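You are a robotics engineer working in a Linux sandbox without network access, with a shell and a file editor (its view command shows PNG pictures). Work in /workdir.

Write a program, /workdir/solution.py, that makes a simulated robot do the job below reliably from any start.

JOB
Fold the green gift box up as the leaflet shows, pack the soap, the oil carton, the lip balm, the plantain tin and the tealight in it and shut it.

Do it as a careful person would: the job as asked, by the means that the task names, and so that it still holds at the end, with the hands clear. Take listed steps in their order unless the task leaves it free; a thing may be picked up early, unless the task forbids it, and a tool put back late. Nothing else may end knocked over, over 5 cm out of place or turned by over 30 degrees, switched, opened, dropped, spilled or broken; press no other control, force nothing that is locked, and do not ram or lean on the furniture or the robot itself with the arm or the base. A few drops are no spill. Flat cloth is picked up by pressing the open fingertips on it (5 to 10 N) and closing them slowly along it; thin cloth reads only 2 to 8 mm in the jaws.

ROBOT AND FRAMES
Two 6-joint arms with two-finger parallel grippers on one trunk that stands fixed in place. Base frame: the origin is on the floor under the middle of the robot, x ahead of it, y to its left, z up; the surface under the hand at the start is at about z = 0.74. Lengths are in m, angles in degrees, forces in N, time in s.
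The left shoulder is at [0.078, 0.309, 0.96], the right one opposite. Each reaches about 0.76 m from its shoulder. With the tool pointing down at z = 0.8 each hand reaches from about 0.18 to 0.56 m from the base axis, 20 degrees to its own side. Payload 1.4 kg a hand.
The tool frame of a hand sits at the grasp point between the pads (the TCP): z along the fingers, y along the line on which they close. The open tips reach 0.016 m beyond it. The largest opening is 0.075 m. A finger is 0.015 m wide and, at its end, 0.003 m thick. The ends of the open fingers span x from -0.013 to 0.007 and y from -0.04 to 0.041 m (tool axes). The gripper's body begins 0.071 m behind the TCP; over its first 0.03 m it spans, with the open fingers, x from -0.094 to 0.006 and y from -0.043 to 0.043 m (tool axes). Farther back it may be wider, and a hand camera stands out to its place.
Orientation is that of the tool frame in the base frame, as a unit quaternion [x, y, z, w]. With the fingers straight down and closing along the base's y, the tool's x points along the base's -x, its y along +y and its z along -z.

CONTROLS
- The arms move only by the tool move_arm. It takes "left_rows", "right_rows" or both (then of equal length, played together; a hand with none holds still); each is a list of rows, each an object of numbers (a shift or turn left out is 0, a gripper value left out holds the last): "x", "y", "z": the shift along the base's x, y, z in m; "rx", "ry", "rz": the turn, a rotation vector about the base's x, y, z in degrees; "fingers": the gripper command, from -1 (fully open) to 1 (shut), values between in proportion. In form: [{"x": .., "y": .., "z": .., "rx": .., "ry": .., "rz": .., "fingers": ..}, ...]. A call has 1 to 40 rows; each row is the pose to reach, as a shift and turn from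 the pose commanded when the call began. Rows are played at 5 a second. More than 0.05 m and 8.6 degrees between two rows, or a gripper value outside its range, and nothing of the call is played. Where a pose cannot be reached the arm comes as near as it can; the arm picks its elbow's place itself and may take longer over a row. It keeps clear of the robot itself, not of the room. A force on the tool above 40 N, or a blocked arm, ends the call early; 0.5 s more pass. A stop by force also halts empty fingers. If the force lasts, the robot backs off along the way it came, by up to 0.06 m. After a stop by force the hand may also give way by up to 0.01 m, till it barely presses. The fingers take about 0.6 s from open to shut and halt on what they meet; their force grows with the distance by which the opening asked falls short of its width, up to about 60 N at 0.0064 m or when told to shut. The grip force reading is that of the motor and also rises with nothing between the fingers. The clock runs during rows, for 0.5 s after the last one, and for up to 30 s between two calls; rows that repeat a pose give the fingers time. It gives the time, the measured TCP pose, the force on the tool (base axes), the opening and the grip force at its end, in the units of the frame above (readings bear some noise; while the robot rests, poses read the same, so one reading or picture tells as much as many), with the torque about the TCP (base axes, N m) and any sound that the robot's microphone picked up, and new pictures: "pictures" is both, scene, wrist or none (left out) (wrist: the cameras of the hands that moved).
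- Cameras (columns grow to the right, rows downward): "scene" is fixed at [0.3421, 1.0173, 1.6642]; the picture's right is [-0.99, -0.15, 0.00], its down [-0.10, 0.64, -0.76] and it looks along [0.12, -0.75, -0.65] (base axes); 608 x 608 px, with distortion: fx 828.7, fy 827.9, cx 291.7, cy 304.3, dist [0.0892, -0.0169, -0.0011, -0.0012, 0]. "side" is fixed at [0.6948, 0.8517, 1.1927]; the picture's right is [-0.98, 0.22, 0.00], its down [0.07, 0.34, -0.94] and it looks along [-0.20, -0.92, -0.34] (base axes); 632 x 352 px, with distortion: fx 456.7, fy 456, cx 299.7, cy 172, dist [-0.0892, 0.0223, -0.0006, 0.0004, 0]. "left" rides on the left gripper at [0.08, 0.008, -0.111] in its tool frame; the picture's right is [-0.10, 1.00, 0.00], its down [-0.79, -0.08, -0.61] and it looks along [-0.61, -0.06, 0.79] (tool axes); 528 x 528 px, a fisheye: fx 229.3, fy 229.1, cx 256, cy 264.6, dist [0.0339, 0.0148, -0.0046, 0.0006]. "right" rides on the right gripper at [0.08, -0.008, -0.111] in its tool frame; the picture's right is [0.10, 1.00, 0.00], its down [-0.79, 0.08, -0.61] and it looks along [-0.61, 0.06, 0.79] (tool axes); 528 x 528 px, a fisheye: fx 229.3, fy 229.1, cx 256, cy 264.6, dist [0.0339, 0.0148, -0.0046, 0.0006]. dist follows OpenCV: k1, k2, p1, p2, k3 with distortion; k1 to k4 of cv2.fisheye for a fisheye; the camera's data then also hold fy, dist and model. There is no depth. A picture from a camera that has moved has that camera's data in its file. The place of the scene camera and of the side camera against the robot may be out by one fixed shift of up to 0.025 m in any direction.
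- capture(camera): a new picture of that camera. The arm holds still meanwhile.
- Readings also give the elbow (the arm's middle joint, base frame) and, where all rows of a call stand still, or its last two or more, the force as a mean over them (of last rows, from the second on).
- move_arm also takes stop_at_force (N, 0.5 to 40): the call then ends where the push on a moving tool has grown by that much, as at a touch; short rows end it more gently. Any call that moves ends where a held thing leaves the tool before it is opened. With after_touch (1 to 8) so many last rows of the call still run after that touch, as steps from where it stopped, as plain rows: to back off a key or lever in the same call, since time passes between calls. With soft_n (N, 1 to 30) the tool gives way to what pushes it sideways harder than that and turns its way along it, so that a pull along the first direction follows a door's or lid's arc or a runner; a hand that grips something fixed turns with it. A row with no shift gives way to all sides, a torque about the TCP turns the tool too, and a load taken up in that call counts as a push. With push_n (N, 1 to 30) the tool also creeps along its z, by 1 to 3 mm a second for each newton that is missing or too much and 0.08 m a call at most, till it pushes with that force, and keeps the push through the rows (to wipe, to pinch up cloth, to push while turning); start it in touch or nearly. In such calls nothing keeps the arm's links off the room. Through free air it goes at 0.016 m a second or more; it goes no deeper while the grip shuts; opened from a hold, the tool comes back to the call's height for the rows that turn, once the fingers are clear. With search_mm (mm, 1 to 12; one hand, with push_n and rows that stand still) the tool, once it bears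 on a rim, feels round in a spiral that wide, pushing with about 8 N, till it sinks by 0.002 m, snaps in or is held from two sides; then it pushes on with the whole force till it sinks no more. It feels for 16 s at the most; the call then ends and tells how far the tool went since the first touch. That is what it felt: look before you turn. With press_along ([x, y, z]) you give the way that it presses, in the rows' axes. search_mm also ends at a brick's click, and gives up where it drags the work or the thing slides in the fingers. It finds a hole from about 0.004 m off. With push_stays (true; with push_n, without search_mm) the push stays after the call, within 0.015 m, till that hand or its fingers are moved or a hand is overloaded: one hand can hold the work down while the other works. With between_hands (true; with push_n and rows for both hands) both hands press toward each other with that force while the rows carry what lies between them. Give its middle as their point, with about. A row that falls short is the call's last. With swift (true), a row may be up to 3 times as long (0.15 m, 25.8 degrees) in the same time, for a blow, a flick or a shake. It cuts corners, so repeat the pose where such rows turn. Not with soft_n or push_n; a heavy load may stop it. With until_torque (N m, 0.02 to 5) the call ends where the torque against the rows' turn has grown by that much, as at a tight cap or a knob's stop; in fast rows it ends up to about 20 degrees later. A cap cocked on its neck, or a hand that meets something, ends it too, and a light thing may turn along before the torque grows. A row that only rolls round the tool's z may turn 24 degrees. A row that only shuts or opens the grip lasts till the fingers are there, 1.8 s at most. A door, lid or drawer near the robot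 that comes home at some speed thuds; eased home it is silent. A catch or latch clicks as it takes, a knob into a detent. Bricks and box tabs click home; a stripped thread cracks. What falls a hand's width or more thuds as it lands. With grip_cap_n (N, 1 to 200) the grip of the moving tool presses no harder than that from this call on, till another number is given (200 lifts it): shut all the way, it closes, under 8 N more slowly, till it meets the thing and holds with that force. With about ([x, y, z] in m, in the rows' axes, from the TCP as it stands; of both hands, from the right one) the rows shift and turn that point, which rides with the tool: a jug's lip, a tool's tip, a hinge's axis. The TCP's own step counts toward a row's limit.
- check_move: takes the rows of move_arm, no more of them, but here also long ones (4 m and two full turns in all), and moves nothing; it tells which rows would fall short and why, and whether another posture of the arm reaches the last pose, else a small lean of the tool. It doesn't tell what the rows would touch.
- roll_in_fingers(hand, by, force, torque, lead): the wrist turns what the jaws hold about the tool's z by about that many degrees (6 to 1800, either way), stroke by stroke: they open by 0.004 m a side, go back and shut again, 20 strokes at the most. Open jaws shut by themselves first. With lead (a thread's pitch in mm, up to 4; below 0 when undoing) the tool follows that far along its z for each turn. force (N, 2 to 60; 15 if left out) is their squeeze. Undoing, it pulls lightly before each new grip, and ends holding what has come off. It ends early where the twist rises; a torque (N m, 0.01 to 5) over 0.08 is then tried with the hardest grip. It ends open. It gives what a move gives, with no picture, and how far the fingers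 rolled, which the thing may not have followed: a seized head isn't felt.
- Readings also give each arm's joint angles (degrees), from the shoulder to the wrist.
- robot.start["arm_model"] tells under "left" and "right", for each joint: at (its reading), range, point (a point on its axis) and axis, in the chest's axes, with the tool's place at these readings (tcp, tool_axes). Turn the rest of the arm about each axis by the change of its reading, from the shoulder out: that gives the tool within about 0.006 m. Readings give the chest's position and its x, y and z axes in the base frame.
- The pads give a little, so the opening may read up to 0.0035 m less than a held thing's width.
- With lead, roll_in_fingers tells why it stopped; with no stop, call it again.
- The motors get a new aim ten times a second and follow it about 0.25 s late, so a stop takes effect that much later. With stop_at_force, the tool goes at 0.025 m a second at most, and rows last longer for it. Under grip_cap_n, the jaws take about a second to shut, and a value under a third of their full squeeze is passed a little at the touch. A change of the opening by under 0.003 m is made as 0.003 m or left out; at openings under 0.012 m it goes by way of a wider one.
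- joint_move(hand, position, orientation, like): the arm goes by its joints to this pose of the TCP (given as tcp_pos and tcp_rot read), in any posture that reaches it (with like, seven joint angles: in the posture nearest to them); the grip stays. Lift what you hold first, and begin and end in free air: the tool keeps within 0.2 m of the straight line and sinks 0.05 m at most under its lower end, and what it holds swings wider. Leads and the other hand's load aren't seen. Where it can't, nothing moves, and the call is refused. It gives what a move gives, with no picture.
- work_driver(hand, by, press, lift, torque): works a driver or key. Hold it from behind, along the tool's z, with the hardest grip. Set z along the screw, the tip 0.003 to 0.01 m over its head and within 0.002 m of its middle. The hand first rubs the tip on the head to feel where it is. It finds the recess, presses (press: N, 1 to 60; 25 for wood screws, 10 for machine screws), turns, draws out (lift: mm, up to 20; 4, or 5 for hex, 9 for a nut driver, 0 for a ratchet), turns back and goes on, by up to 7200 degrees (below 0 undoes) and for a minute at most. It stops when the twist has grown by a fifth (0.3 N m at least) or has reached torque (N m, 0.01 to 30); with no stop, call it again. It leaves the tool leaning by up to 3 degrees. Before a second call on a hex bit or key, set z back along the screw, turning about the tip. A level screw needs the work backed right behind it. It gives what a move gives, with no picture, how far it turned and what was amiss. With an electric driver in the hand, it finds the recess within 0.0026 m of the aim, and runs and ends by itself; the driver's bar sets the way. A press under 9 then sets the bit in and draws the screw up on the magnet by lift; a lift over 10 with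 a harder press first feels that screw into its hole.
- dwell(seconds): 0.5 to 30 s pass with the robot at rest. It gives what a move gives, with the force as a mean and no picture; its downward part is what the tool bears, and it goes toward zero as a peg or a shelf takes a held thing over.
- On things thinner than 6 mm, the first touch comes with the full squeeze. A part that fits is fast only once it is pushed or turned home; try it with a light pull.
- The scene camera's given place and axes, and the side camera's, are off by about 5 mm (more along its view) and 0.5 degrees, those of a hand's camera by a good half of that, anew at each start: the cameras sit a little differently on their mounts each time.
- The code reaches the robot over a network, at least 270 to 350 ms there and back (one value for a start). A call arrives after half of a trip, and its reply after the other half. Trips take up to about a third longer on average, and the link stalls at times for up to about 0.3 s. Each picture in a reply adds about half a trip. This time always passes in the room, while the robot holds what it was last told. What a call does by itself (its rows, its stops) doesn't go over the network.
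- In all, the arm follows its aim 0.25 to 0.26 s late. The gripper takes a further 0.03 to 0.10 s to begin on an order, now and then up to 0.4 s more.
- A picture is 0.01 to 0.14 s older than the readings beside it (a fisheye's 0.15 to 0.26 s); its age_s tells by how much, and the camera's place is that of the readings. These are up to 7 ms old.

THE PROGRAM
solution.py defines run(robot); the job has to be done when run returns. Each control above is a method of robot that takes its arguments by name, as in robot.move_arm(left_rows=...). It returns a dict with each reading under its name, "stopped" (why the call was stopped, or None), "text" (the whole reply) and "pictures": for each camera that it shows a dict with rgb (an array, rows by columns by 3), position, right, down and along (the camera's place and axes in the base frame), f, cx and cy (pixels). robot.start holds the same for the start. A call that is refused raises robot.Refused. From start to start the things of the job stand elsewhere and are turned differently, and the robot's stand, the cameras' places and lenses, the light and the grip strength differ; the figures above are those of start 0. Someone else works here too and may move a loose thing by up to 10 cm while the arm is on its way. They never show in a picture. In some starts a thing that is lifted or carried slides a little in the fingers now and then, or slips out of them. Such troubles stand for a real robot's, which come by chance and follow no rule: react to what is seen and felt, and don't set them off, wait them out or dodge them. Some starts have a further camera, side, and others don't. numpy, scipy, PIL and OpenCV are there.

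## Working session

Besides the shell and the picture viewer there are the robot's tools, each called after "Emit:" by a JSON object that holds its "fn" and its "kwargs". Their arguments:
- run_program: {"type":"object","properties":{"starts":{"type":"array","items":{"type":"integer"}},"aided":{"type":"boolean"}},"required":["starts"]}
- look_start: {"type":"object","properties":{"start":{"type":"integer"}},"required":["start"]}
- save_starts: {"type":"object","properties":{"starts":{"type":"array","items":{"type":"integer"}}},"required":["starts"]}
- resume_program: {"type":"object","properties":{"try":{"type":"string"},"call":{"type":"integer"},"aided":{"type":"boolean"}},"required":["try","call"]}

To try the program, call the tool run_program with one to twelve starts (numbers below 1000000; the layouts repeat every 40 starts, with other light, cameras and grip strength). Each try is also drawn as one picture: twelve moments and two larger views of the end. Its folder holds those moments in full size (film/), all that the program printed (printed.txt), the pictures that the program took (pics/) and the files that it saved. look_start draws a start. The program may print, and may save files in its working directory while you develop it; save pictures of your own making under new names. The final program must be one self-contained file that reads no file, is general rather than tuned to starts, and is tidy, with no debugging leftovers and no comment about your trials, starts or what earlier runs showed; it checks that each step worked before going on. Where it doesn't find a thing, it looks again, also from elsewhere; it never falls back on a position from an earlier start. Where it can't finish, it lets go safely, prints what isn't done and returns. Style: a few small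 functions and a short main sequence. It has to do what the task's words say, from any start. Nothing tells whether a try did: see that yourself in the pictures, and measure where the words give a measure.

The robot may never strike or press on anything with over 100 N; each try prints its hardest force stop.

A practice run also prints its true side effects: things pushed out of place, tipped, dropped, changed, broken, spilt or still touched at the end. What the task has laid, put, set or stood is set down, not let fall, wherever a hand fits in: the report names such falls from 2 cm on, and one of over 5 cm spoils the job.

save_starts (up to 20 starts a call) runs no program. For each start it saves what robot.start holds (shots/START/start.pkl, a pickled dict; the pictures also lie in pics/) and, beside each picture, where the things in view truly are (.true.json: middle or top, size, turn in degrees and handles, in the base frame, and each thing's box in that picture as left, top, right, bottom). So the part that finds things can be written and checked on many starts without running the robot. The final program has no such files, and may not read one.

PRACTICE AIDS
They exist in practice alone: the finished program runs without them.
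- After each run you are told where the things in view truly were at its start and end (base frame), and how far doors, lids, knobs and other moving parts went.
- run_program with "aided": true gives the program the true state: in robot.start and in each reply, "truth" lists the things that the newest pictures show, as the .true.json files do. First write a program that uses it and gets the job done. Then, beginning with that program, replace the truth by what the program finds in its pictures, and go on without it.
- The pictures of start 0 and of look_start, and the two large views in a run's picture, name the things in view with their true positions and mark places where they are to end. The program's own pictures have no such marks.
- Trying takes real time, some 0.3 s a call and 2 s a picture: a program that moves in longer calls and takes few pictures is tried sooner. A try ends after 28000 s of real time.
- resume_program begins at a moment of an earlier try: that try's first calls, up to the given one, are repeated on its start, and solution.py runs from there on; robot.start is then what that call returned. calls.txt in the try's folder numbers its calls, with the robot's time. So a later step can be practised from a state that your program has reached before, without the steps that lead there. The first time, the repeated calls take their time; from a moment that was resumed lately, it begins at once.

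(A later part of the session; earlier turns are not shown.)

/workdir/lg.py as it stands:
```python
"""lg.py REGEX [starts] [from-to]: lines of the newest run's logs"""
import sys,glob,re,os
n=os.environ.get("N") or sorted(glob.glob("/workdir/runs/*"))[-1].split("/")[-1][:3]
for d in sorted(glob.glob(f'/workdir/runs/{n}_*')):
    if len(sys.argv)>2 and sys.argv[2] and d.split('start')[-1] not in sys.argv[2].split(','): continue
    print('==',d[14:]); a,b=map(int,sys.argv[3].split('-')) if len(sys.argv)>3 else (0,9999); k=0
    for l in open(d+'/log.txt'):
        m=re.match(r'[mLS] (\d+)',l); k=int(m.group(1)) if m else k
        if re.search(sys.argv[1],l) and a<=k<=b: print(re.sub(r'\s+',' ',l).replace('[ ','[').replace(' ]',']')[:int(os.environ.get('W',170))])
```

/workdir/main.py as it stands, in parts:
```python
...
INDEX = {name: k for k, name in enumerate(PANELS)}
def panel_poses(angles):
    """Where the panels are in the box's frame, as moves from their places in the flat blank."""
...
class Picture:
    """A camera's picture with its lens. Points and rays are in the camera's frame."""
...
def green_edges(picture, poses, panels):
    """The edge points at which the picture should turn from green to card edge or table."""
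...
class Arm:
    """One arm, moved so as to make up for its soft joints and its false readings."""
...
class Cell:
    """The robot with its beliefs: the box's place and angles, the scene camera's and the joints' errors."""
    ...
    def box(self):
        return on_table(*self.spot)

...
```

```bash
cd /workdir; cat src/6_pack.py src/7_main.py; python3 lg.py '^[SXK]'
```

```text
# ---------------------------------------------------------------- packing

GRIP = 15


def things_to_pack():
    """Each with its colour, its length, width and height, and its place in the box."""
    return [Thing("soap", "yellow", (70, 44, 21), (48, 17)),
            Thing("oil carton", "purple", (84, 23, 22), (42, -31)),
            Thing("lip balm", "pink", (74, 23, 22), (-46, -31)),
            Thing("plantain tin", "blue", (40, 40, 19), (-63, 17)),
            Thing("tealight", "yellow", (38, 38, 17), (-15, 17))]


def notice(thing, views, floor=0):
    """Updates a thing's place from the best of some pictures, if one shows it. Near hand cameras count most."""
    seen = [(fit - picture.fisheye * (np.linalg.norm(camera[:2, 3] - spot[:2]) / 1200 - 0.2), fit, spot)
            for picture, camera in views for fit, spot in thing.sightings(picture, camera, floor)]
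    seen = [entry for entry in seen if min(entry[:2]) > 0.6]
    if seen:
        thing.spot = max(seen, key=lambda entry: entry[0])[2]
    return bool(seen)


def search(cell, things):
    """Looks for things, from more places if need be."""
    for x, y in ((280, 450), (380, 300), (420, 480), (360, 120)):
        cell.park()
        views = []
        for hand, arm in cell.arms.items():
            arm.travel(Way(pose([x, -y * hand, 960], rz(-30 * hand) @ DOWN), OPEN))
            views += cell.look(arm)
            arm.park()
        things = [thing for thing in things if not notice(thing, views)]
        if not things:
            return
    raise Failed(f"the {things[0].name} is nowhere to be seen")


def grip_at(spot, sway):
    """Ways that have the pads round a thing at a spot, some height above it."""
    at = in_plane(on_table(*spot), (0, 0), 90, -1, sway)
    return lambda height, width: Way(at(0, 11 + height, 0, width, 0).pose @ pose([0, 0, 8]), width)


def best_grip(cell, thing, goal):
    """The hand, the turn of the grip on the thing and the tool's sway that suit both its place and its goal."""
    turns = range(0, 360, 20) if thing.round else (0, 180)
    options = [Option(hand, [grip_at(spot, sway)(height, thing.width + room_) for height in (0, 70)
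                             for spot, room_ in ((thing.spot + [0, 0, turn], 20), (goal, 8))],
                      0.3 * abs(sway) + 0.03 * abs((thing.spot[2] + turn - goal[2] + 180) % 360 - 180), (turn, sway))
               for hand, turn, sway in product(NAME, turns, range(-30, 31, 10))]
    found = ranked(options, obstacles(cell, [thing.name])) or ranked(options)
    return found[0][1] if found else None


def holding(arm, thing):
    return abs(arm.width() - thing.width + 1) < 5


def take(cell, thing, goal):
    """Picks a thing up. Returns the arm and the tool's sway."""
    for _ in range(6):
        option, planned = best_grip(cell, thing, goal), thing.spot
        if not option:
            raise Failed(f"the {thing.name} is out of reach")
        arm, (turn, sway), wide = cell.arms[option.hand], option.style, thing.width + 20
        cell.arms[-arm.hand].park()
        arm.travel(grip_at(planned + [0, 0, turn], sway)(65, OPEN))
        if not notice(thing, cell.look(arm)[1:]):
            search(cell, [thing])
            continue
        turned = 0 if thing.round else (thing.spot[2] - planned[2] + 90) % 180 - 90
        if np.linalg.norm((thing.spot - planned)[:2]) > 20 or abs(turned) > 15:
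            continue
        at = grip_at([*thing.spot[:2], planned[2] + turn + turned], sway)
        arm.move(at(50, wide), at(28, wide), step=12)
        arm.settle()
        arm.move(at(0, wide), step=8)
        arm.settle()
        arm.move(at(0, thing.width), at(0, 0), wait=2, cap=GRIP)
        arm.move(at(30, 0), step=10, cap=GRIP)
        if holding(arm, thing):
            return arm, sway
        arm.move(at(0, 0), at(0, wide), at(40, wide), step=10, cap=GRIP)
    raise Failed(f"the {thing.name} cannot be picked up")


def bring(cell, thing, goal, floor):
    """Carries a thing to the spot that goal gives, sets it down and looks where it is."""
    arm, sway = take(cell, thing, goal())
    arm.travel(grip_at(goal(), sway)(70, 0), cap=GRIP)
    cell.look(arm)
    at, wide = grip_at(goal(), sway), thing.width + 9
    if holding(arm, thing):
        arm.move(at(floor + 28, 0), step=12, cap=GRIP)
        arm.settle(2, cap=GRIP)
        arm.move(at(floor - 1, 0), step=6, wait=1, cap=GRIP)
        arm.settle(cap=GRIP)
        arm.move(at(floor - 1, wide), at(floor + 26, wide), at(70, wide), step=10, cap=GRIP)
    arm.move(at(70, OPEN))
    if not notice(thing, cell.look(arm)[1:], floor):
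        search(cell, [thing])


def distance(A, B):
    return np.linalg.norm(A[:, None, :2] - B[:, :2], axis=2).min()


def clear_way(cell, stations):
    """Sets aside the things that the blank would meet on its way through some spots."""
    def in_the_way(thing, spot, margin):
        return distance(thing.rim(spot), swept) < margin - 25 or distance(thing.rim(spot), stays) < margin

    route = [cell.spot, *stations]
    swept = np.vstack([carry(on_table(*spot), EDGE) for a, b in zip(route, route[1:]) for spot in np.linspace(a, b, 6)])
    stays = np.vstack([carry(on_table(*spot), EDGE) for spot in stations])
    ys = [thing.spot[1] for thing in cell.things]
    grid = np.mgrid[cell.table_edge + 60:550:15, min(ys) - 60:max(ys) + 30:15].reshape(2, -1).T
    for thing in sorted(cell.things, key=lambda thing: -abs(thing.spot[1])):
        for _ in attempts(f"the {thing.name} is in the way", 3, lambda: not in_the_way(thing, thing.spot, 28)):
            others = np.vstack([other.rim() for other in cell.things if other is not thing])
            spots = (np.array([x, y, yaw]) for x, y in sorted(grid, key=lambda p: np.hypot(*(p - thing.spot[:2])))
                     for yaw in (thing.spot[2], 0))
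            free = next((spot for spot in spots if not in_the_way(thing, spot, 42)
                         and distance(thing.rim(spot), others) > 28 and best_grip(cell, thing, spot)), None)
            if free is None:
                break
            bring(cell, thing, lambda: free, 0)


def is_packed(cell, thing):
    u, v, _ = carry(np.linalg.inv(cell.box()), thing.rim()).T
    return abs(u).max() < 99 and -66 < v.min() and v.max() < 56


def pack(cell, thing):
    def slot():
        return np.array([*carry(cell.box(), [*thing.slot, 0])[:2], cell.spot[2]])

    for _ in attempts(f"the {thing.name} is not in the box", 4, lambda: is_packed(cell, thing)):
        bring(cell, thing, slot, CARD)
    cell.things.remove(thing)


# ---------------------------------------------------------------- shutting

def shut(cell):
    pass


# ---------------------------------------------------------------- the job

def survey(cell):
    """Finds the blank and the things, and from them how far the table surely reaches."""
    cell.park()
    for _ in range(2):
        cell.look()
    things = things_to_pack()
    search(cell, things)
    cell.things = things
    cell.table_edge = min(cell.edges()[:, 0].min() + 12, *(thing.spot[0] - 25 for thing in things))


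def stations(cell):
    """Where the box has to lie for its near side, for its ears, and in the end, wholly on the table."""
    return [np.array([max(x, cell.table_edge + least), 0, 0]) for x, least in ((420, 105), (370, 25), (400, 108))]


def raise_sides(cell):
    for_near_side, for_ears, _ = stations(cell)
    found = strokes(cell, "near side", 45)
    if cell.spot[0] < 400 and (not found or found[0][0] < 8):
        crease(cell, "far side", 74)
        slide(cell, "far side", for_near_side)
    crease(cell, "near side", 74)
    slide(cell, "near side", for_ears)
    crease(cell, "far side", 74)


def turn_ears(cell):
    for name in ("far front ear", "near front ear", "far back ear", "near back ear"):
        turn_ear(cell, name)


def fold_front(cell):
    crease(cell, "top", 76, lean=55)
    crease(cell, "front", 17, lean=55)
    lock_front(cell)


def fold_lid(cell):
    crease(cell, "far wing", 82)
    slide(cell, "near side", stations(cell)[2])
    crease(cell, "near wing", 82)
    crease(cell, "flap", 52, most=108)
    raise_back(cell)


def run(robot):
    cell = Cell(robot)
    survey(cell)
    clear_way(cell, stations(cell))
    raise_sides(cell)
    turn_ears(cell)
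    fold_front(cell)
    fold_lid(cell)
    for thing in list(cell.things):
        pack(cell, thing)
    shut(cell)
== 069_start15
S 13 t23 survey box(524 43 -13) 
S 38 t67 clear_way [array([465.1, 0. , 0.]), array([385.1, 0. , 0.]), array([468.1, 0. , 0.])] box(524 43 -13) 
K near side r sway30 0->16 
K near side r sway40 16->36 
X ^^^^^^^^^^^^^^^^^^^^| File "/workdir/dev.py", line 60, in g| say('>',name,*[getattr(x,'name',x) for x in a if not callable(x)][:1]); out=f(c,*a,**k); c.call('dwell',sec
== 069_start23
S 13 t23 survey box(318 46 22) 
S 38 t63 clear_way [array([420, 0, 0]), array([370, 0, 0]), array([400, 0, 0])] box(318 46 22) 
K far side l sway0 0->21 
K far side l sway0 21->43 
K far side l sway0 43->75 
S 72 t134 crease far side box(316 45 21) fs=73 
X l',seconds=.5); snap(c)| ~^^^^^^^^^^| File "/workdir/main.py", line 988, in slide| for _ in attempts("the box cannot be slid into reach", 4, there):| ~~~~~~~~^^^^^^^^^^
== 069_start25
S 13 t25 survey box(420 94 -25) 
S 38 t76 clear_way [array([420, 0, 0]), array([370, 0, 0]), array([400, 0, 0])] box(420 94 -25) 
K near side r sway10 0->18 
K near side r sway10 20->39 
K near side r sway20 39->77 
S 79 t158 crease near side box(426 84 -22) ns=76 
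S 111 t228 slide near side box(366 0 4) ns=76 
K far side l sway20 -0->1 
K far side l sway20 1->1 
K far side l sway10 1->1 
K far side l sway10 1->3 
K far side l sway10 3->-2 
K far side l sway20 -2->1 
K far side r sway10 1->16 
K far side l sway0 15->34 
K far side r sway0 36->70 
K far side r sway0 70->77 
S 240 t526 crease far side box(329 -13 9) ns=75 fs=76 
== 069_start34
S 13 t26 survey box(405 19 -13) 
S 38 t73 clear_way [array([420, 0, 0]), array([370, 0, 0]), array([400, 0, 0])] box(405 19 -13) 
K near side r sway10 0->20 
K near side r sway20 20->41 
K near side r sway20 41->67 
K near side r sway20 67->80 
S 87 t170 crease near side box(415 7 -13) ns=79 
S 100 t200 slide near side box(372 5 0) ns=79 
K far side r sway20 -0->18 
K far side l sway10 19->39 
K far side l sway10 39->73 
K far side l sway10 73->80 
S 149 t313 crease far side box(379 -1 1) ns=78 fbe=-7 fs=79 ffe=-7 
```

```bash
cd /workdir; W=450 python3 lg.py '^X' ; python3 lg.py '^[LNSK]' 15;  python3 lg.py '.' 15 55-99 | tail -30
```

```text
== 069_start15
X ^^^^^^^^^^^^^^^^^^^^| File "/workdir/dev.py", line 60, in g| say('>',name,*[getattr(x,'name',x) for x in a if not callable(x)][:1]); out=f(c,*a,**k); c.call('dwell',seconds=.5); snap(c)| ~^^^^^^^^^^| File "/workdir/main.py", line 966, in crease| raise Failed(f"the {name} is out of reach")|main.Failed: the near side is out of reach| 
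== 069_start23
X l',seconds=.5); snap(c)| ~^^^^^^^^^^| File "/workdir/main.py", line 988, in slide| for _ in attempts("the box cannot be slid into reach", 4, there):| ~~~~~~~~^^^^^^^^^^^^^^^^^^^^^^^^^^^^^^^^^^^^^^^^^^^^^^^| File "/workdir/main.py", line 851, in attempts| raise Failed(what)|main.Failed: the box cannot be slid into reach| 
== 069_start25
== 069_start34
== 069_start15
L 3 survey<fresh - [280] d[9.6 -7.1 0.9] err 
L 4 survey<fresh - [279] d[9.6 -7.2 0.9] err 
L 8 search<survey l [279, 155] d[3.2 -1.7 1.] err [1.8 0.9 0.1 1.3 0.3 2.] 
L 12 search<survey r [280, 190] d[2.1 -2.3 0.9] err [0.3 0.2 -0.4 -2.1 0.7 0.9] 
N soap True (499 328 66) true(502 336 750 58 0) 
N oil carton True (513 -426 12) true(504 -427 751 11 0) 
N lip balm True (563 -338 -10) true(555 -339 751 -13 0) 
N plantain tin True (452 236 -88) true(450 240 749 -84 0) 
N tealight True (606 262 -74) true(606 264 748 24 0) 
S 13 t23 survey box(524 43 -13) 
L 17 take<bring l [256, 125] d[-0.2 -1.7 1.] err [0.5 1.4 -1.3 1.8 1. 0.9] 
N plantain tin True (447 236 -85) true(450 240 749 -84 0) 
L 27 bring<clear_way l [248, 94] d[-0.3 -1.3 1.] err [0.9 1.3 -1.2 1.9 1.2 0.8] 
L 37 bring<clear_way l [254, 136] d[-0.9 -1. 1.] err [0.8 1.8 -1.7 2.1 1.1 0.6] 
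N plantain tin True (436 249 -68) true(439 253 749 -83 0) 
S 38 t67 clear_way [array([465.1, 0. , 0.]), array([385.1, 0. , 0.]), array([468.1, 0. , 0.])] box(524 43 -13) 
L 43 approach<crease r [226, 206] d[0.5 0.5 1.] err [0.8 -1.3 1.4 -2. 1.3 1.1] 
L 53 stroke<crease r [213, 190] d[1.1 0.6 0.9] err [0.5 -1.2 1.5 -2.3 1.2 1.1] 
K near side r sway30 0->16 
L 57 approach<crease r [206, 182] d[1.2 0.6 0.9] err [0.8 -1.4 1.7 -2.3 1.2 1.1] 
L 66 stroke<crease r [213, 171] d[1. 0.8 0.5] err [0.5 -1.3 1.8 -2.4 1.3 1.2] 
K near side r sway40 16->36 
== 069_start15
L 57 approach<crease r [206, 182] d[1.2 0.6 0.9] err [0.8 -1.4 1.7 -2.3 1.2 1.1] 
m 58 t111 move<set_anchor r (-119 -41 10) e(4 0 1) w75 g0 
m 59 t112 settle<set_anchor r (-117 -40 10) e(1 -0 1) w75 g0 
m 60 t115 move<set_anchor r (-115 -40 2) e(-0 0 1) w74 g0 box(522 45 -13) 
m 61 t119 move<squash r (-95 -34 24) e(11 -9 -17) w43 g10 box(530 46 -13) ns=69 
m 62 t122 move<stroke r (-124 -43 23) e(9 1 3) w75 g0 box(529 47 -12) ns=37 
m 63 t123 move<stroke r (-116 -36 71) e(1 -5 -3) w75 g0 
L 66 stroke<crease r [213, 171] d[1. 0.8 0.5] err [0.5 -1.3 1.8 -2.4 1.3 1.2] 
K near side r sway40 16->36 
X ^^^^^^^^^^^^^^^^^^^^| File "/workdir/dev.py", line 60, in g| say('>',name,*[getattr(x,'name',x) for x in a if not callable(x)][:1]); out=f(c,*a,**k); c.call('dwell',sec
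wall 142 
```

```bash
cd /workdir; python3 lg.py '.' 23 72-140 | grep -v '^N' | head -80
```

```text
== 069_start23
S 72 t134 crease far side box(316 45 21) fs=73 
> slide far side 
m 73 t139 move<travel l (106 399 206) e(2 1 -2) w74 g0 
m 74 t145 move<travel r (107 3 75) e(2 -2 0) w40 g0 
L 77 approach<slide r [181, 201] d[5. -7.1 -0.3] err [-0.5 0.7 -1. 1.6 2.1 -4.8] 
m 78 t153 move<slide r (106 0 22) e(2 1 3) w2 g19 box(321 48 21) fs=89 
m 79 t158 move<slide r (174 -109 26) e(6 3 1) w2 g18 box(418 2 6) 
m 80 t160 move<slide r (176 -110 73) e(4 3 2) w41 g0 fs=73 
L 83 slide<raise_sides r [177, 230] d[2.1 -8.1 -0.5] err [-0.2 0.7 -0.8 1.3 1.7 -4.6] 
m 84 t165 move<travel r (107 1 75) e(1 -1 0) w41 g0 
L 87 approach<slide r [175, 224] d[1.6 -8.4 -0.5] err [-0.4 0.5 -0.7 1.4 1.7 -4.6] 
m 88 t175 move<slide r (106 1 23) e(2 -1 2) w2 g19 box(422 3 7) fs=90 
m 89 t176 move<slide r (105 -4 24) e(5 1 3) w2 g19 box(419 1 6) 
m 90 t179 move<slide r (106 -6 69) e(4 2 6) w40 g0 fs=73 
L 93 slide<raise_sides r [188, 234] d[1.9 -8.1 -0.2] err [-0.2 0.7 -0.6 1.3 1.7 -4.7] 
m 94 t185 move<travel r (107 -2 73) e(1 2 2) w40 g0 
L 97 approach<slide r [180, 226] d[1.6 -8.2 -0.2] err [-0.2 0.5 -0.6 1.4 1.8 -4.6] 
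m 98 t193 move<slide r (106 -1 23) e(2 1 2) w2 g19 box(424 2 7) fs=90 
m 99 t195 move<slide r (102 -2 24) e(8 0 3) w2 g18 box(420 0 6) 
m 100 t197 move<slide r (103 -3 70) e(6 0 5) w40 g0 fs=73 
L 103 slide<raise_sides r [199, 233] d[1.3 -9.2 -0.6] err [-0.4 0.7 -0.5 1.3 1.7 -4.7] 
m 104 t203 move<travel r (111 -2 77) e(-3 1 -2) w40 g0 
L 107 approach<slide r [188, 225] d[1.1 -9.3 -0.6] err [-0.2 0.5 -0.5 1.4 1.7 -4.6] 
m 108 t213 move<slide r (106 -1 20) e(3 1 5) w2 g18 box(424 1 6) fs=89 
m 109 t214 move<slide r (100 -1 22) e(8 0 5) w2 g18 box(420 -2 6) 
m 110 t217 move<slide r (102 -0 70) e(7 0 5) w40 g0 fs=73 
L 113 slide<raise_sides r [202, 231] d[0.3 -8.6 -0.7] err [-0.5 0.7 -0.4 1.3 1.6 -4.7] 
X l',seconds=.5); snap(c)| ~^^^^^^^^^^| File "/workdir/main.py", line 988, in slide| for _ in attempts("the box cannot be slid into reach", 4, there):| ~~~~~~~~^^^^^^^^^^
wall 253 
```

```bash
cd /workdir; python3 lg.py '.' 25 111-200 | head -100; grep -il drag *.py old/* | head
```

```text
== 069_start25
S 111 t228 slide near side box(366 0 4) ns=76 
> crease far side 
m 112 t231 move<travel l (106 32 59) e(8 -12 11) w75 g0 
L 115 approach<crease l [83, 126] d[-11.2 -2.4 -2.9] err [2.8 -1.1 1.2 -1.5 2.7 -1.1] 
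m 116 t237 move<prise l (131 21 12) e(-2 -1 -0) w54 g0 
m 117 t238 settle<prise l (128 20 11) e(1 0 1) w54 g0 
m 118 t242 move<prise l (125 24 4) e(-5 -4 -3) w54 g0 
m 119 t248 move<prise l (117 24 4) e(2 -4 -3) w29 g5 
m 120 t251 move<prise l (99 24 -4) e(12 -4 25) w0 g35 box(363 0 4) 
m 121 t254 move<stroke l (142 19 29) e(-13 1 -3) w75 g0 
m 122 t255 move<stroke l (127 18 69) e(-13 2 -1) w75 g0 
L 125 stroke<crease l [168, 64] d[-13.2 -4.7 -1.] err [2.8 -1. 1.1 -2.2 3. -2.5] 
K far side l sway20 -0->1 
m 126 t261 move<travel l (109 0 67) e(5 -0 3) w75 g0 
L 129 approach<crease l [191, 114] d[-12.7 -4.6 -1.] err [2.6 -1.2 1.5 -1.9 2.2 -0.] BAD ns:80/76 
m 130 t267 move<prise l (129 2 12) e(-0 -2 0) w54 g0 
m 131 t268 settle<prise l (130 -3 13) e(-1 3 -1) w54 g0 
m 132 t272 move<prise l (124 4 3) e(-4 -4 -2) w54 g0 
m 133 t278 move<prise l (116 3 4) e(4 -3 -2) w23 g5 
m 134 t281 move<prise l (100 5 -5) e(11 -4 26) w0 g0 box(359 0 5) 
m 135 t284 move<stroke l (142 -2 29) e(-12 1 -3) w75 g0 
m 136 t285 move<stroke l (124 -6 70) e(-11 5 -2) w75 g0 
L 139 stroke<crease l [204, 64] d[-12. -4.1 -1.5] err [3. -1.1 1.3 -2.4 3.1 -1.9] BAD ns:80/76 
K far side l sway20 1->1 
m 140 t291 move<travel l (114 40 67) e(0 0 3) w75 g0 
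L 143 approach<crease l [184, 138] d[-11.7 -3.7 -1.7] err [3.2 -1.4 1.7 -2.1 2.6 0.4] BAD ns:81/76 
m 144 t298 move<prise l (130 41 12) e(-1 -1 0) w54 g0 
m 145 t299 settle<prise l (127 40 9) e(1 1 3) w54 g0 
m 146 t303 move<prise l (121 43 4) e(-1 -3 -3) w53 g0 box(357 0 5) 
m 147 t309 move<prise l (113 43 3) e(7 -2 -2) w29 g5 
m 148 t311 move<prise l (99 44 -4) e(12 -3 25) w0 g44 
m 149 t315 move<stroke l (141 38 28) e(-11 2 -2) w75 g0 
m 150 t316 move<stroke l (126 36 70) e(-12 4 -2) w75 g0 
L 153 stroke<crease l [191, 78] d[-12.2 -4.5 -0.9] err [3. -1.3 1.7 -2.6 3.2 -1.6] BAD ns:82/76 
K far side l sway10 1->1 
m 154 t322 move<prise l (128 42 11) e(0 -2 2) w54 g0 
m 155 t323 settle<prise l (127 40 11) e(2 0 1) w54 g0 
m 156 t327 move<prise l (122 45 3) e(-3 -5 -2) w54 g0 
m 157 t333 move<prise l (119 43 4) e(0 -3 -2) w35 g5 
m 158 t336 move<prise l (103 44 -1) e(8 -4 22) w0 g0 
m 159 t339 move<stroke l (140 38 28) e(-11 1 -2) w74 g0 box(356 -4 5) 
m 160 t340 move<stroke l (122 37 64) e(-8 2 3) w74 g0 
L 163 stroke<crease l [170, 78] d[-12.4 -3.8 -1.1] err [3.1 -1.4 1.9 -2.7 3. -1.] BAD ns:83/76 
K far side l sway10 1->3 
m 164 t347 move<prise l (126 43 10) e(3 -3 2) w54 g0 
m 165 t348 settle<prise l (127 42 10) e(2 -2 2) w54 g0 
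m 166 t351 move<prise l (120 45 3) e(-1 -5 -1) w54 g0 
m 167 t358 move<prise l (118 44 3) e(2 -4 -2) w36 g6 
m 168 t361 move<prise l (102 45 -2) e(9 -5 23) w0 g6 
m 169 t364 move<stroke l (139 36 28) e(-9 3 -2) w75 g0 box(356 -6 5) 
m 170 t365 move<stroke l (122 37 63) e(-8 2 4) w75 g0 
L 173 stroke<crease l [157, 146] d[-10.7 -3.9 -1.6] err [3.3 -1.5 2.1 -2.6 3. 0.2] BAD ns:83/76 
K far side l sway10 3->-2 
m 174 t371 move<travel l (109 -1 71) e(5 1 -1) w75 g0 
L 177 approach<crease l [187, 127] d[-10.6 -4.2 -1.5] err [3. -1.5 2.1 -2.8 3.3 0.3] BAD ns:83/76 
m 178 t377 move<prise l (130 2 11) e(-1 -2 1) w54 g0 
m 179 t378 settle<prise l (128 -1 12) e(1 1 1) w54 g0 
m 180 t382 move<prise l (125 4 4) e(-5 -5 -2) w54 g0 
m 181 t388 move<prise l (121 2 4) e(-1 -2 -2) w20 g5 
m 182 t391 move<prise l (105 5 -2) e(6 -5 23) w0 g42 box(352 -6 5) 
m 183 t394 move<stroke l (141 -2 29) e(-12 2 -3) w75 g0 box(350 -8 5) 
m 184 t395 move<stroke l (126 -9 71) e(-13 8 -4) w75 g0 
L 187 stroke<crease l [181, 88] d[-11.4 -3.5 -0.7] err [3.3 -1.7 2.2 -2.8 3.3 -0.1] BAD ns:82/76 
K far side l sway20 -2->1 
m 188 t406 move<travel l (-23 465 207) e(1 1 -3) w75 g0 
m 189 t413 move<travel r (112 -39 70) e(3 -1 0) w75 g0 
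L 192 approach<crease r [211, 122] d[-11.1 -3.3 -0.7] err [-0.7 1.4 -0.8 4.9 1.5 0.8] BAD ns:82/76 
m 193 t419 move<prise r (122 -46 7) e(7 6 5) w54 g0 box(350 -7 6) 
m 194 t421 settle<prise r (128 -38 11) e(1 -2 1) w54 g0 
m 195 t424 move<prise r (121 -39 -4) e(-2 -1 6) w54 g0 
m 196 t430 move<prise r (120 -39 -5) e(-0 -1 6) w52 g8 
m 197 t433 move<prise r (105 -37 13) e(6 -2 8) w36 g0 box(348 -8 6) fs=15 
m 198 t436 move<stroke r (143 -36 30) e(-13 -5 -4) w75 g0 box(348 -6 6) 
m 199 t437 move<stroke r (129 -33 73) e(-14 -8 -5) w75 g0 grep: old/*: No such file or directory
```

```bash
cd /workdir; ls runs/069_start25 runs/069_start25/pics | head -30; python3 lg.py '^L' 25 0-120; ls /tmp/*.py | head -80
```

```text
runs/069_start25:
calls.txt
cell.pkl
film
film.png
log.txt
looks.pkl
pics
printed.txt
solution.py

runs/069_start25/pics:
000_left.json
000_left.png
000_right.json
000_right.png
000_scene.json
000_scene.png
000_side.json
000_side.png
004_scene.json
004_scene.png
005_scene.json
005_scene.png
008_scene.json
008_scene.png
009_left.json
009_left.png
012_scene.json
012_scene.png
== 069_start25
L 3 survey<fresh - [229] d[-5. 4.2 0.8] err 
L 4 survey<fresh - [232] d[-5. 4.4 0.7] err 
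L 8 search<survey l [231, 135] d[-0.7 2.3 0.6] err [-0.7 -0.9 -0.3 -1.2 3.4 -3.] 
L 12 search<survey r [232, 157] d[-7.8 -3.7 0.] err [2.6 1.4 1.1 2.2 0.4 3.1] 
L 17 take<bring r [230, 166] d[-10. -3.7 -0.1] err [0.8 0.4 0.4 2.9 1.8 1.6] 
L 27 bring<clear_way r [231, 140] d[-10.6 -3.8 -0.1] err [1. 0.2 0.6 3.5 1.5 1.8] 
L 37 bring<clear_way r [233, 141] d[-11. -3.8 -0.2] err [1. 0.4 0.6 3.5 1.7 1.9] 
L 42 approach<crease r [188, 164] d[-13.9 -6.1 -0.2] err [-0.7 0.9 0.8 4.2 1.4 0.] 
L 52 stroke<crease r [144, 154] d[-14.6 -6.7 -0.9] err [-0.7 1.1 0.8 4. 1.3 0.1] 
L 56 approach<crease r [143, 177] d[-15.2 -7.1 -0.9] err [-0.5 0.9 0.8 4.2 1.3 -0.1] 
L 65 stroke<crease r [150, 167] d[-16.7 -6.4 -0.6] err [-0.7 1. 0.8 4.2 1.1 0.] 
L 69 approach<crease r [152, 170] d[-16.9 -6.5 -0.6] err [-0.5 0.8 0.7 4.4 1.3 0.1] 
L 78 stroke<crease r [144, 160] d[-17.2 -6.7 -0.7] err [-0.7 1. 0.6 4.4 1.1 0.1] 
L 84 approach<slide l [187, 92] d[-16.5 -6.7 -0.8] err [0.6 -1.4 0.3 -1.4 1.4 -4.7] 
L 90 slide<raise_sides l [242, 98] d[-13.9 -4.9 -1.] err [1.5 -1.4 0.3 -2.2 0.7 -3.1] 
L 94 approach<slide l [73, 179] d[-1.7 -2.5 -4.3] err [2.4 -1.7 0.4 -1.7 2.6 -3.3] BAD ns:80/76 
L 100 slide<raise_sides l [99, 166] d[-6. -1.9 -3.6] err [2.4 -1.5 0.2 -1.6 2.3 -2.6] 
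L 104 approach<slide l [82, 174] d[-4.5 -1.8 -3.9] err [2.5 -1.6 0.4 -1.7 2.5 -2.7] 
L 110 slide<raise_sides l [105, 166] d[-7.1 -1.9 -3.5] err [2.7 -1.5 0.2 -1.7 2.3 -2.1] 
L 115 approach<crease l [83, 126] d[-11.2 -2.4 -2.9] err [2.8 -1.1 1.2 -1.5 2.7 -1.1] 
/tmp/an.py
/tmp/cl.py
/tmp/f.py
/tmp/fe.py
/tmp/fe2.py
/tmp/fe3.py
/tmp/fe4.py
/tmp/g.py
/tmp/j.py
/tmp/lay.py
/tmp/leaf.py
/tmp/plan_view.py
/tmp/r.py
/tmp/slot.py
/tmp/t.py
/tmp/t1.py
/tmp/t2.py
/tmp/t3.py
/tmp/t4.py
/tmp/t5.py
/tmp/t6.py
/tmp/t7.py
/tmp/t8.py
/tmp/tab.py
/tmp/tr.py
```

```bash
cd /workdir; cat runs/069_start25/pics/009_left.json; echo; cat > replay.py <<'E'
"""offline replay of the looks of a run"""
import sys,glob,pickle,copy,cv2,numpy as np
sys.path.insert(0,'/workdir')
import main as M
np.set_printoptions(precision=1,suppress=True,linewidth=220)
def load(run):
    d=glob.glob(f'/workdir/runs/{run}*')[0]; L=pickle.load(open(d+'/looks.pkl','rb'))
    files=sorted(f for f in glob.glob(d+'/pics/*.png') if not f.split('/')[-1].startswith('000'))
    for l in L: l['files']=[files[k-1] for _,_,k in l['cams']]
    return L
def pictures(l): return [M.Picture({**c,'rgb':cv2.imread(f)[...,::-1]}) for (c,_,_),f in zip(l['cams'],l['files'])]
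def cell_of(l):
    d,arms=copy.deepcopy(l['before']); c=M.Cell.__new__(M.Cell); c.__dict__.update(d,arms={})
    for h,a in arms.items(): c.arms[h]=M.Arm.__new__(M.Arm); c.arms[h].__dict__.update(a,cell=c,adrift=False)
    return c
def look(c,l):
    c.reply=l['reply']; P=pictures(l); c.call=lambda *a,**k: c.reply; c.capture=lambda cam: P[0] if cam=='scene' else P[1]
    for a in c.arms.values(): a.adrift=False
    return c.look(c.arms[l['hand']] if l['hand'] else None,*l['loose'])
def draw(views,c,path,scale=1.5):
    ims=[]
    for p,cam in views:
        im=cv2.resize(np.uint8(p.rgb[...,::-1]),None,fx=scale,fy=scale)
        poses=np.linalg.inv(cam)@c.box()@M.panel_poses(c.angles)
        pts,own,px,n=M.green_edges(p,poses,list(M.INDEX.values()))
        for q in px: cv2.circle(im,tuple(np.int32(np.round((q+.5)*scale-.5))),1,(0,0,255),-1)
        ims.append(im)
    h=max(i.shape[0] for i in ims); cv2.imwrite(path,np.hstack([np.pad(i,((0,h-i.shape[0]),(0,0),(0,0))) for i in ims]))
def bad(c,l): return ' '.join('%s:%.0f/%.0f'%(k,v,l['ang'][k]) for k,v in c.angles.items() if k in l['ang'] and abs(v-l['ang'][k])>3.5)
E
cat > /tmp/a.py <<'E'
from replay import *
L=load('069_start25')
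for l in L:
    if l['n'] in (90,94):
        c=cell_of(l); print(l['files'],c.spot,l['box']); v=look(c,l); print(l['n'],c.support,c.spot-l['box'],c.errors); draw(v,c,'v/a%d.png'%l['n'],1.3)
E
PYTHONPATH=$PYTHONPATH:/workdir python3 /tmp/a.py
```

```text
{"position": [0.2068, 0.4173, 1.0722], "right": [-0.4161, 0.9093, -0.001], "down": [0.7184, 0.3294, 0.6127], "along": [0.5574, 0.2543, -0.7903], "f": 229.3, "cx": 256.0, "cy": 264.6, "fy": 229.1, "dist": [0.0339, 0.0148, -0.0046, 0.0006], "model": "fisheye", "age_s": 0.211}
['/workdir/runs/069_start25/pics/108_scene.png', '/workdir/runs/069_start25/pics/109_left.png'] [370.   0.   0.] [358.  26.   3.]
90 [242, 98] [-13.9  -4.9  -1. ] [-2.  -6.5 26.4 -0.2  0.8  0.8  0.5 -1.2  0.6 -1.7  1.7 -3.7 -0.3  0.9  0.4  4.4  1.2  0.5]
['/workdir/runs/069_start25/pics/112_scene.png', '/workdir/runs/069_start25/pics/113_left.png'] [344.1  21.1   2. ] [358.  26.   3.]
94 [73, 179] [-1.7 -2.5 -4.3] [-3.2 -6.8 26.7 -0.2  0.8  0.9  0.9 -1.3  0.6 -1.8  2.  -3.4 -0.4  1.   0.3  4.4  1.2  0.5]
```

View /workdir/v/a94.png

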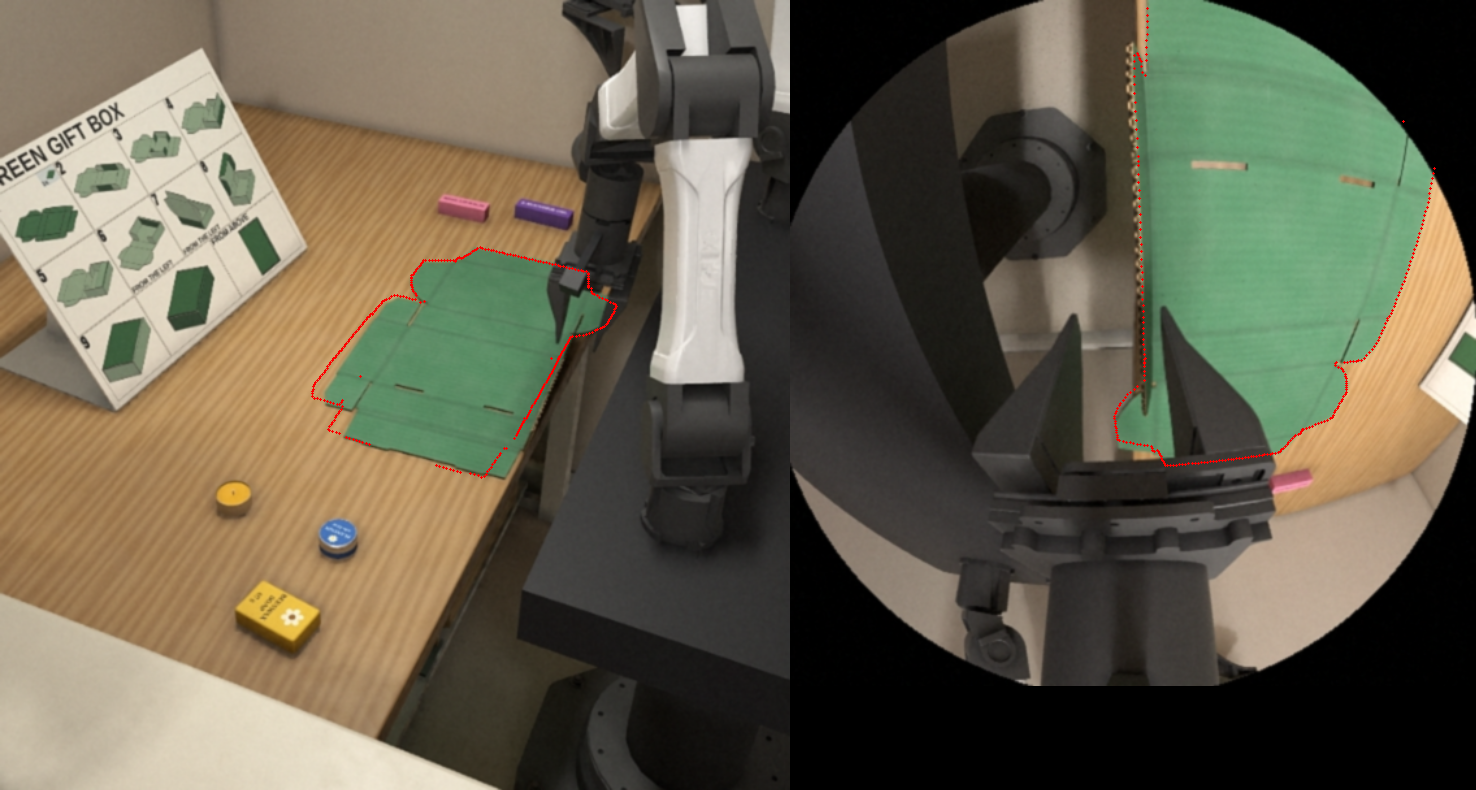

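```bash
cd /workdir; python3 lg.py 'prise|^K|^L' 34,15,23 | grep -v "^L.*\(survey\|take\|bring\)" | cut -c1-130 | head -70; python3 lg.py 'prise|^K' 25 0-80 | cut -c1-130
```

```text
== 069_start15
L 43 approach<crease r [226, 206] d[0.5 0.5 1.] err [0.8 -1.3 1.4 -2. 1.3 1.1] 
m 44 t81 move<prise r (-131 -45 10) e(4 4 2) w54 g0 
m 45 t83 settle<prise r (-131 -44 10) e(3 4 2) w54 g0 
m 46 t86 move<prise r (-125 -47 0) e(7 6 1) w54 g0 box(528 45 -13) 
m 47 t92 move<prise r (-123 -47 -0) e(5 6 1) w47 g8 
m 48 t95 move<prise r (-127 -56 9) e(19 12 12) w43 g13 box(529 44 -14) ns=47 
L 53 stroke<crease r [213, 190] d[1.1 0.6 0.9] err [0.5 -1.2 1.5 -2.3 1.2 1.1] 
K near side r sway30 0->16 
L 57 approach<crease r [206, 182] d[1.2 0.6 0.9] err [0.8 -1.4 1.7 -2.3 1.2 1.1] 
L 66 stroke<crease r [213, 171] d[1. 0.8 0.5] err [0.5 -1.3 1.8 -2.4 1.3 1.2] 
K near side r sway40 16->36 
== 069_start23
L 43 approach<crease l [243, 185] d[9.5 -8. -0.8] err [-1.2 -0.3 -0.5 0.5 -1.9 1.6] 
m 44 t76 move<prise l (129 2 12) e(0 -2 -0) w54 g0 
m 45 t77 settle<prise l (128 -2 12) e(0 2 0) w54 g0 
m 46 t80 move<prise l (125 -2 4) e(-6 0 -3) w54 g0 
m 47 t86 move<prise l (122 -2 4) e(-3 1 -3) w44 g5 
m 48 t90 move<prise l (111 -3 25) e(-2 3 -4) w44 g6 fs=49 
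L 53 stroke<crease l [241, 196] d[8.2 -6.2 0.1] err [-1.3 1. -1.7 0.5 -2.7 1.6] 
K far side l sway0 0->21 
L 62 stroke<crease l [186, 209] d[7.9 -5.9 -0.1] err [-1.3 1.2 -2.1 0.8 -2.6 1.6] 
K far side l sway0 21->43 
L 71 stroke<crease l [173, 182] d[7. -5.6 -0.1] err [-1.3 1.2 -2.1 0.9 -2.6 1.6] 
K far side l sway0 43->75 
L 77 approach<slide r [181, 201] d[5. -7.1 -0.3] err [-0.5 0.7 -1. 1.6 2.1 -4.8] 
L 83 slide<raise_sides r [177, 230] d[2.1 -8.1 -0.5] err [-0.2 0.7 -0.8 1.3 1.7 -4.6] 
L 87 approach<slide r [175, 224] d[1.6 -8.4 -0.5] err [-0.4 0.5 -0.7 1.4 1.7 -4.6] 
L 93 slide<raise_sides r [188, 234] d[1.9 -8.1 -0.2] err [-0.2 0.7 -0.6 1.3 1.7 -4.7] 
L 97 approach<slide r [180, 226] d[1.6 -8.2 -0.2] err [-0.2 0.5 -0.6 1.4 1.8 -4.6] 
L 103 slide<raise_sides r [199, 233] d[1.3 -9.2 -0.6] err [-0.4 0.7 -0.5 1.3 1.7 -4.7] 
L 107 approach<slide r [188, 225] d[1.1 -9.3 -0.6] err [-0.2 0.5 -0.5 1.4 1.7 -4.6] 
L 113 slide<raise_sides r [202, 231] d[0.3 -8.6 -0.7] err [-0.5 0.7 -0.4 1.3 1.6 -4.7] 
== 069_start34
L 42 approach<crease r [209, 188] d[-6.7 -7.9 -0.4] err [-0.1 -0.8 1.6 0.7 2. 0.7] 
m 43 t83 move<prise r (-130 -3 10) e(2 3 2) w54 g0 
m 44 t85 settle<prise r (-127 -2 10) e(-1 2 3) w54 g0 
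m 45 t88 move<prise r (-128 -2 1) e(9 0 0) w54 g0 
m 46 t94 move<prise r (-126 -3 1) e(8 1 -0) w47 g9 
m 47 t97 move<prise r (-116 -2 23) e(6 0 -1) w42 g12 ns=48 
L 52 stroke<crease r [160, 178] d[-7.6 -7.3 -0.3] err [-0.1 -0.6 1.6 0.3 1.8 0.6] 
K near side r sway10 0->20 
L 56 approach<crease r [169, 171] d[-7.6 -7.1 -0.3] err [0.2 -0.8 1.6 0.6 1.9 0.5] 
L 65 stroke<crease r [165, 170] d[-8. -6.8 -0.4] err [0. -0.7 1.6 0.5 2. 0.5] 
K near side r sway20 20->41 
L 75 stroke<crease r [164, 171] d[-7.3 -7.1 0.3] err [-0.1 -0.7 1.5 0.7 1.7 0.6] 
K near side r sway20 41->67 
L 86 stroke<crease r [166, 153] d[-7.1 -7.1 0.3] err [-0.1 -0.8 1.6 0.5 1.9 0.7] 
K near side r sway20 67->80 
L 93 approach<slide l [194, 187] d[-5.8 -7.2 0.1] err [1.1 0.5 -0.3 -0.2 0.2 0.9] 
L 99 slide<raise_sides l [208, 185] d[-5.7 -6.9 -0.2] err [0.8 0.8 -0.5 -0.2 0.3 0.7] 
L 105 approach<crease r [165, 158] d[-5.9 -6.8 -0.] err [0. -1. 1.5 0.8 2.1 1.] 
m 106 t218 move<prise r (126 -43 11) e(3 3 1) w54 g0 
m 107 t220 settle<prise r (126 -43 10) e(3 3 2) w54 g0 
m 108 t223 move<prise r (122 -42 2) e(-2 2 -1) w54 g0 
m 109 t226 move<prise r (124 -42 3) e(-4 2 -1) w48 g11 
m 110 t229 move<prise r (111 -42 19) e(-1 2 2) w44 g11 fs=51 
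L 115 stroke<crease r [172, 143] d[-4.5 -7.3 0.2] err [0.1 -0.7 1.5 0.5 1.7 0.7] 
K far side r sway20 -0->18 
L 120 approach<crease l [134, 155] d[-4. -7.8 0.] err [1. 0.3 -0.2 0. 0.5 1.] 
L 130 stroke<crease l [122, 150] d[-3.9 -7.4 -0.6] err [1.2 0.3 -0.2 0. 0.5 0.9] 
K far side l sway10 19->39 
L 139 stroke<crease l [115, 141] d[-3.8 -8.2 -0.8] err [1.1 0.3 -0.2 -0. 0.5 0.9] 
K far side l sway10 39->73 
L 148 stroke<crease l [94, 119] d[-3.2 -7.1 0.] err [1.1 0.4 -0.4 -0.1 0.6 1.] BAD ffe:0/-7 fbe:0/-7 
K far side l sway10 73->80 
== 069_start25
m 43 t86 move<prise r (-129 -23 13) e(2 2 -0) w54 g0 
m 44 t87 settle<prise r (-128 -19 9) e(-0 -1 3) w54 g0 
m 45 t90 move<prise r (-128 -25 -5) e(10 1 7) w54 g0 
m 46 t97 move<prise r (-128 -25 -6) e(10 1 7) w51 g7 
m 47 t100 move<prise r (-112 -15 20) e(-1 -5 1) w48 g3 ns=51 
K near side r sway10 0->18 
K near side r sway10 20->39 
K near side r sway20 39->77 
```

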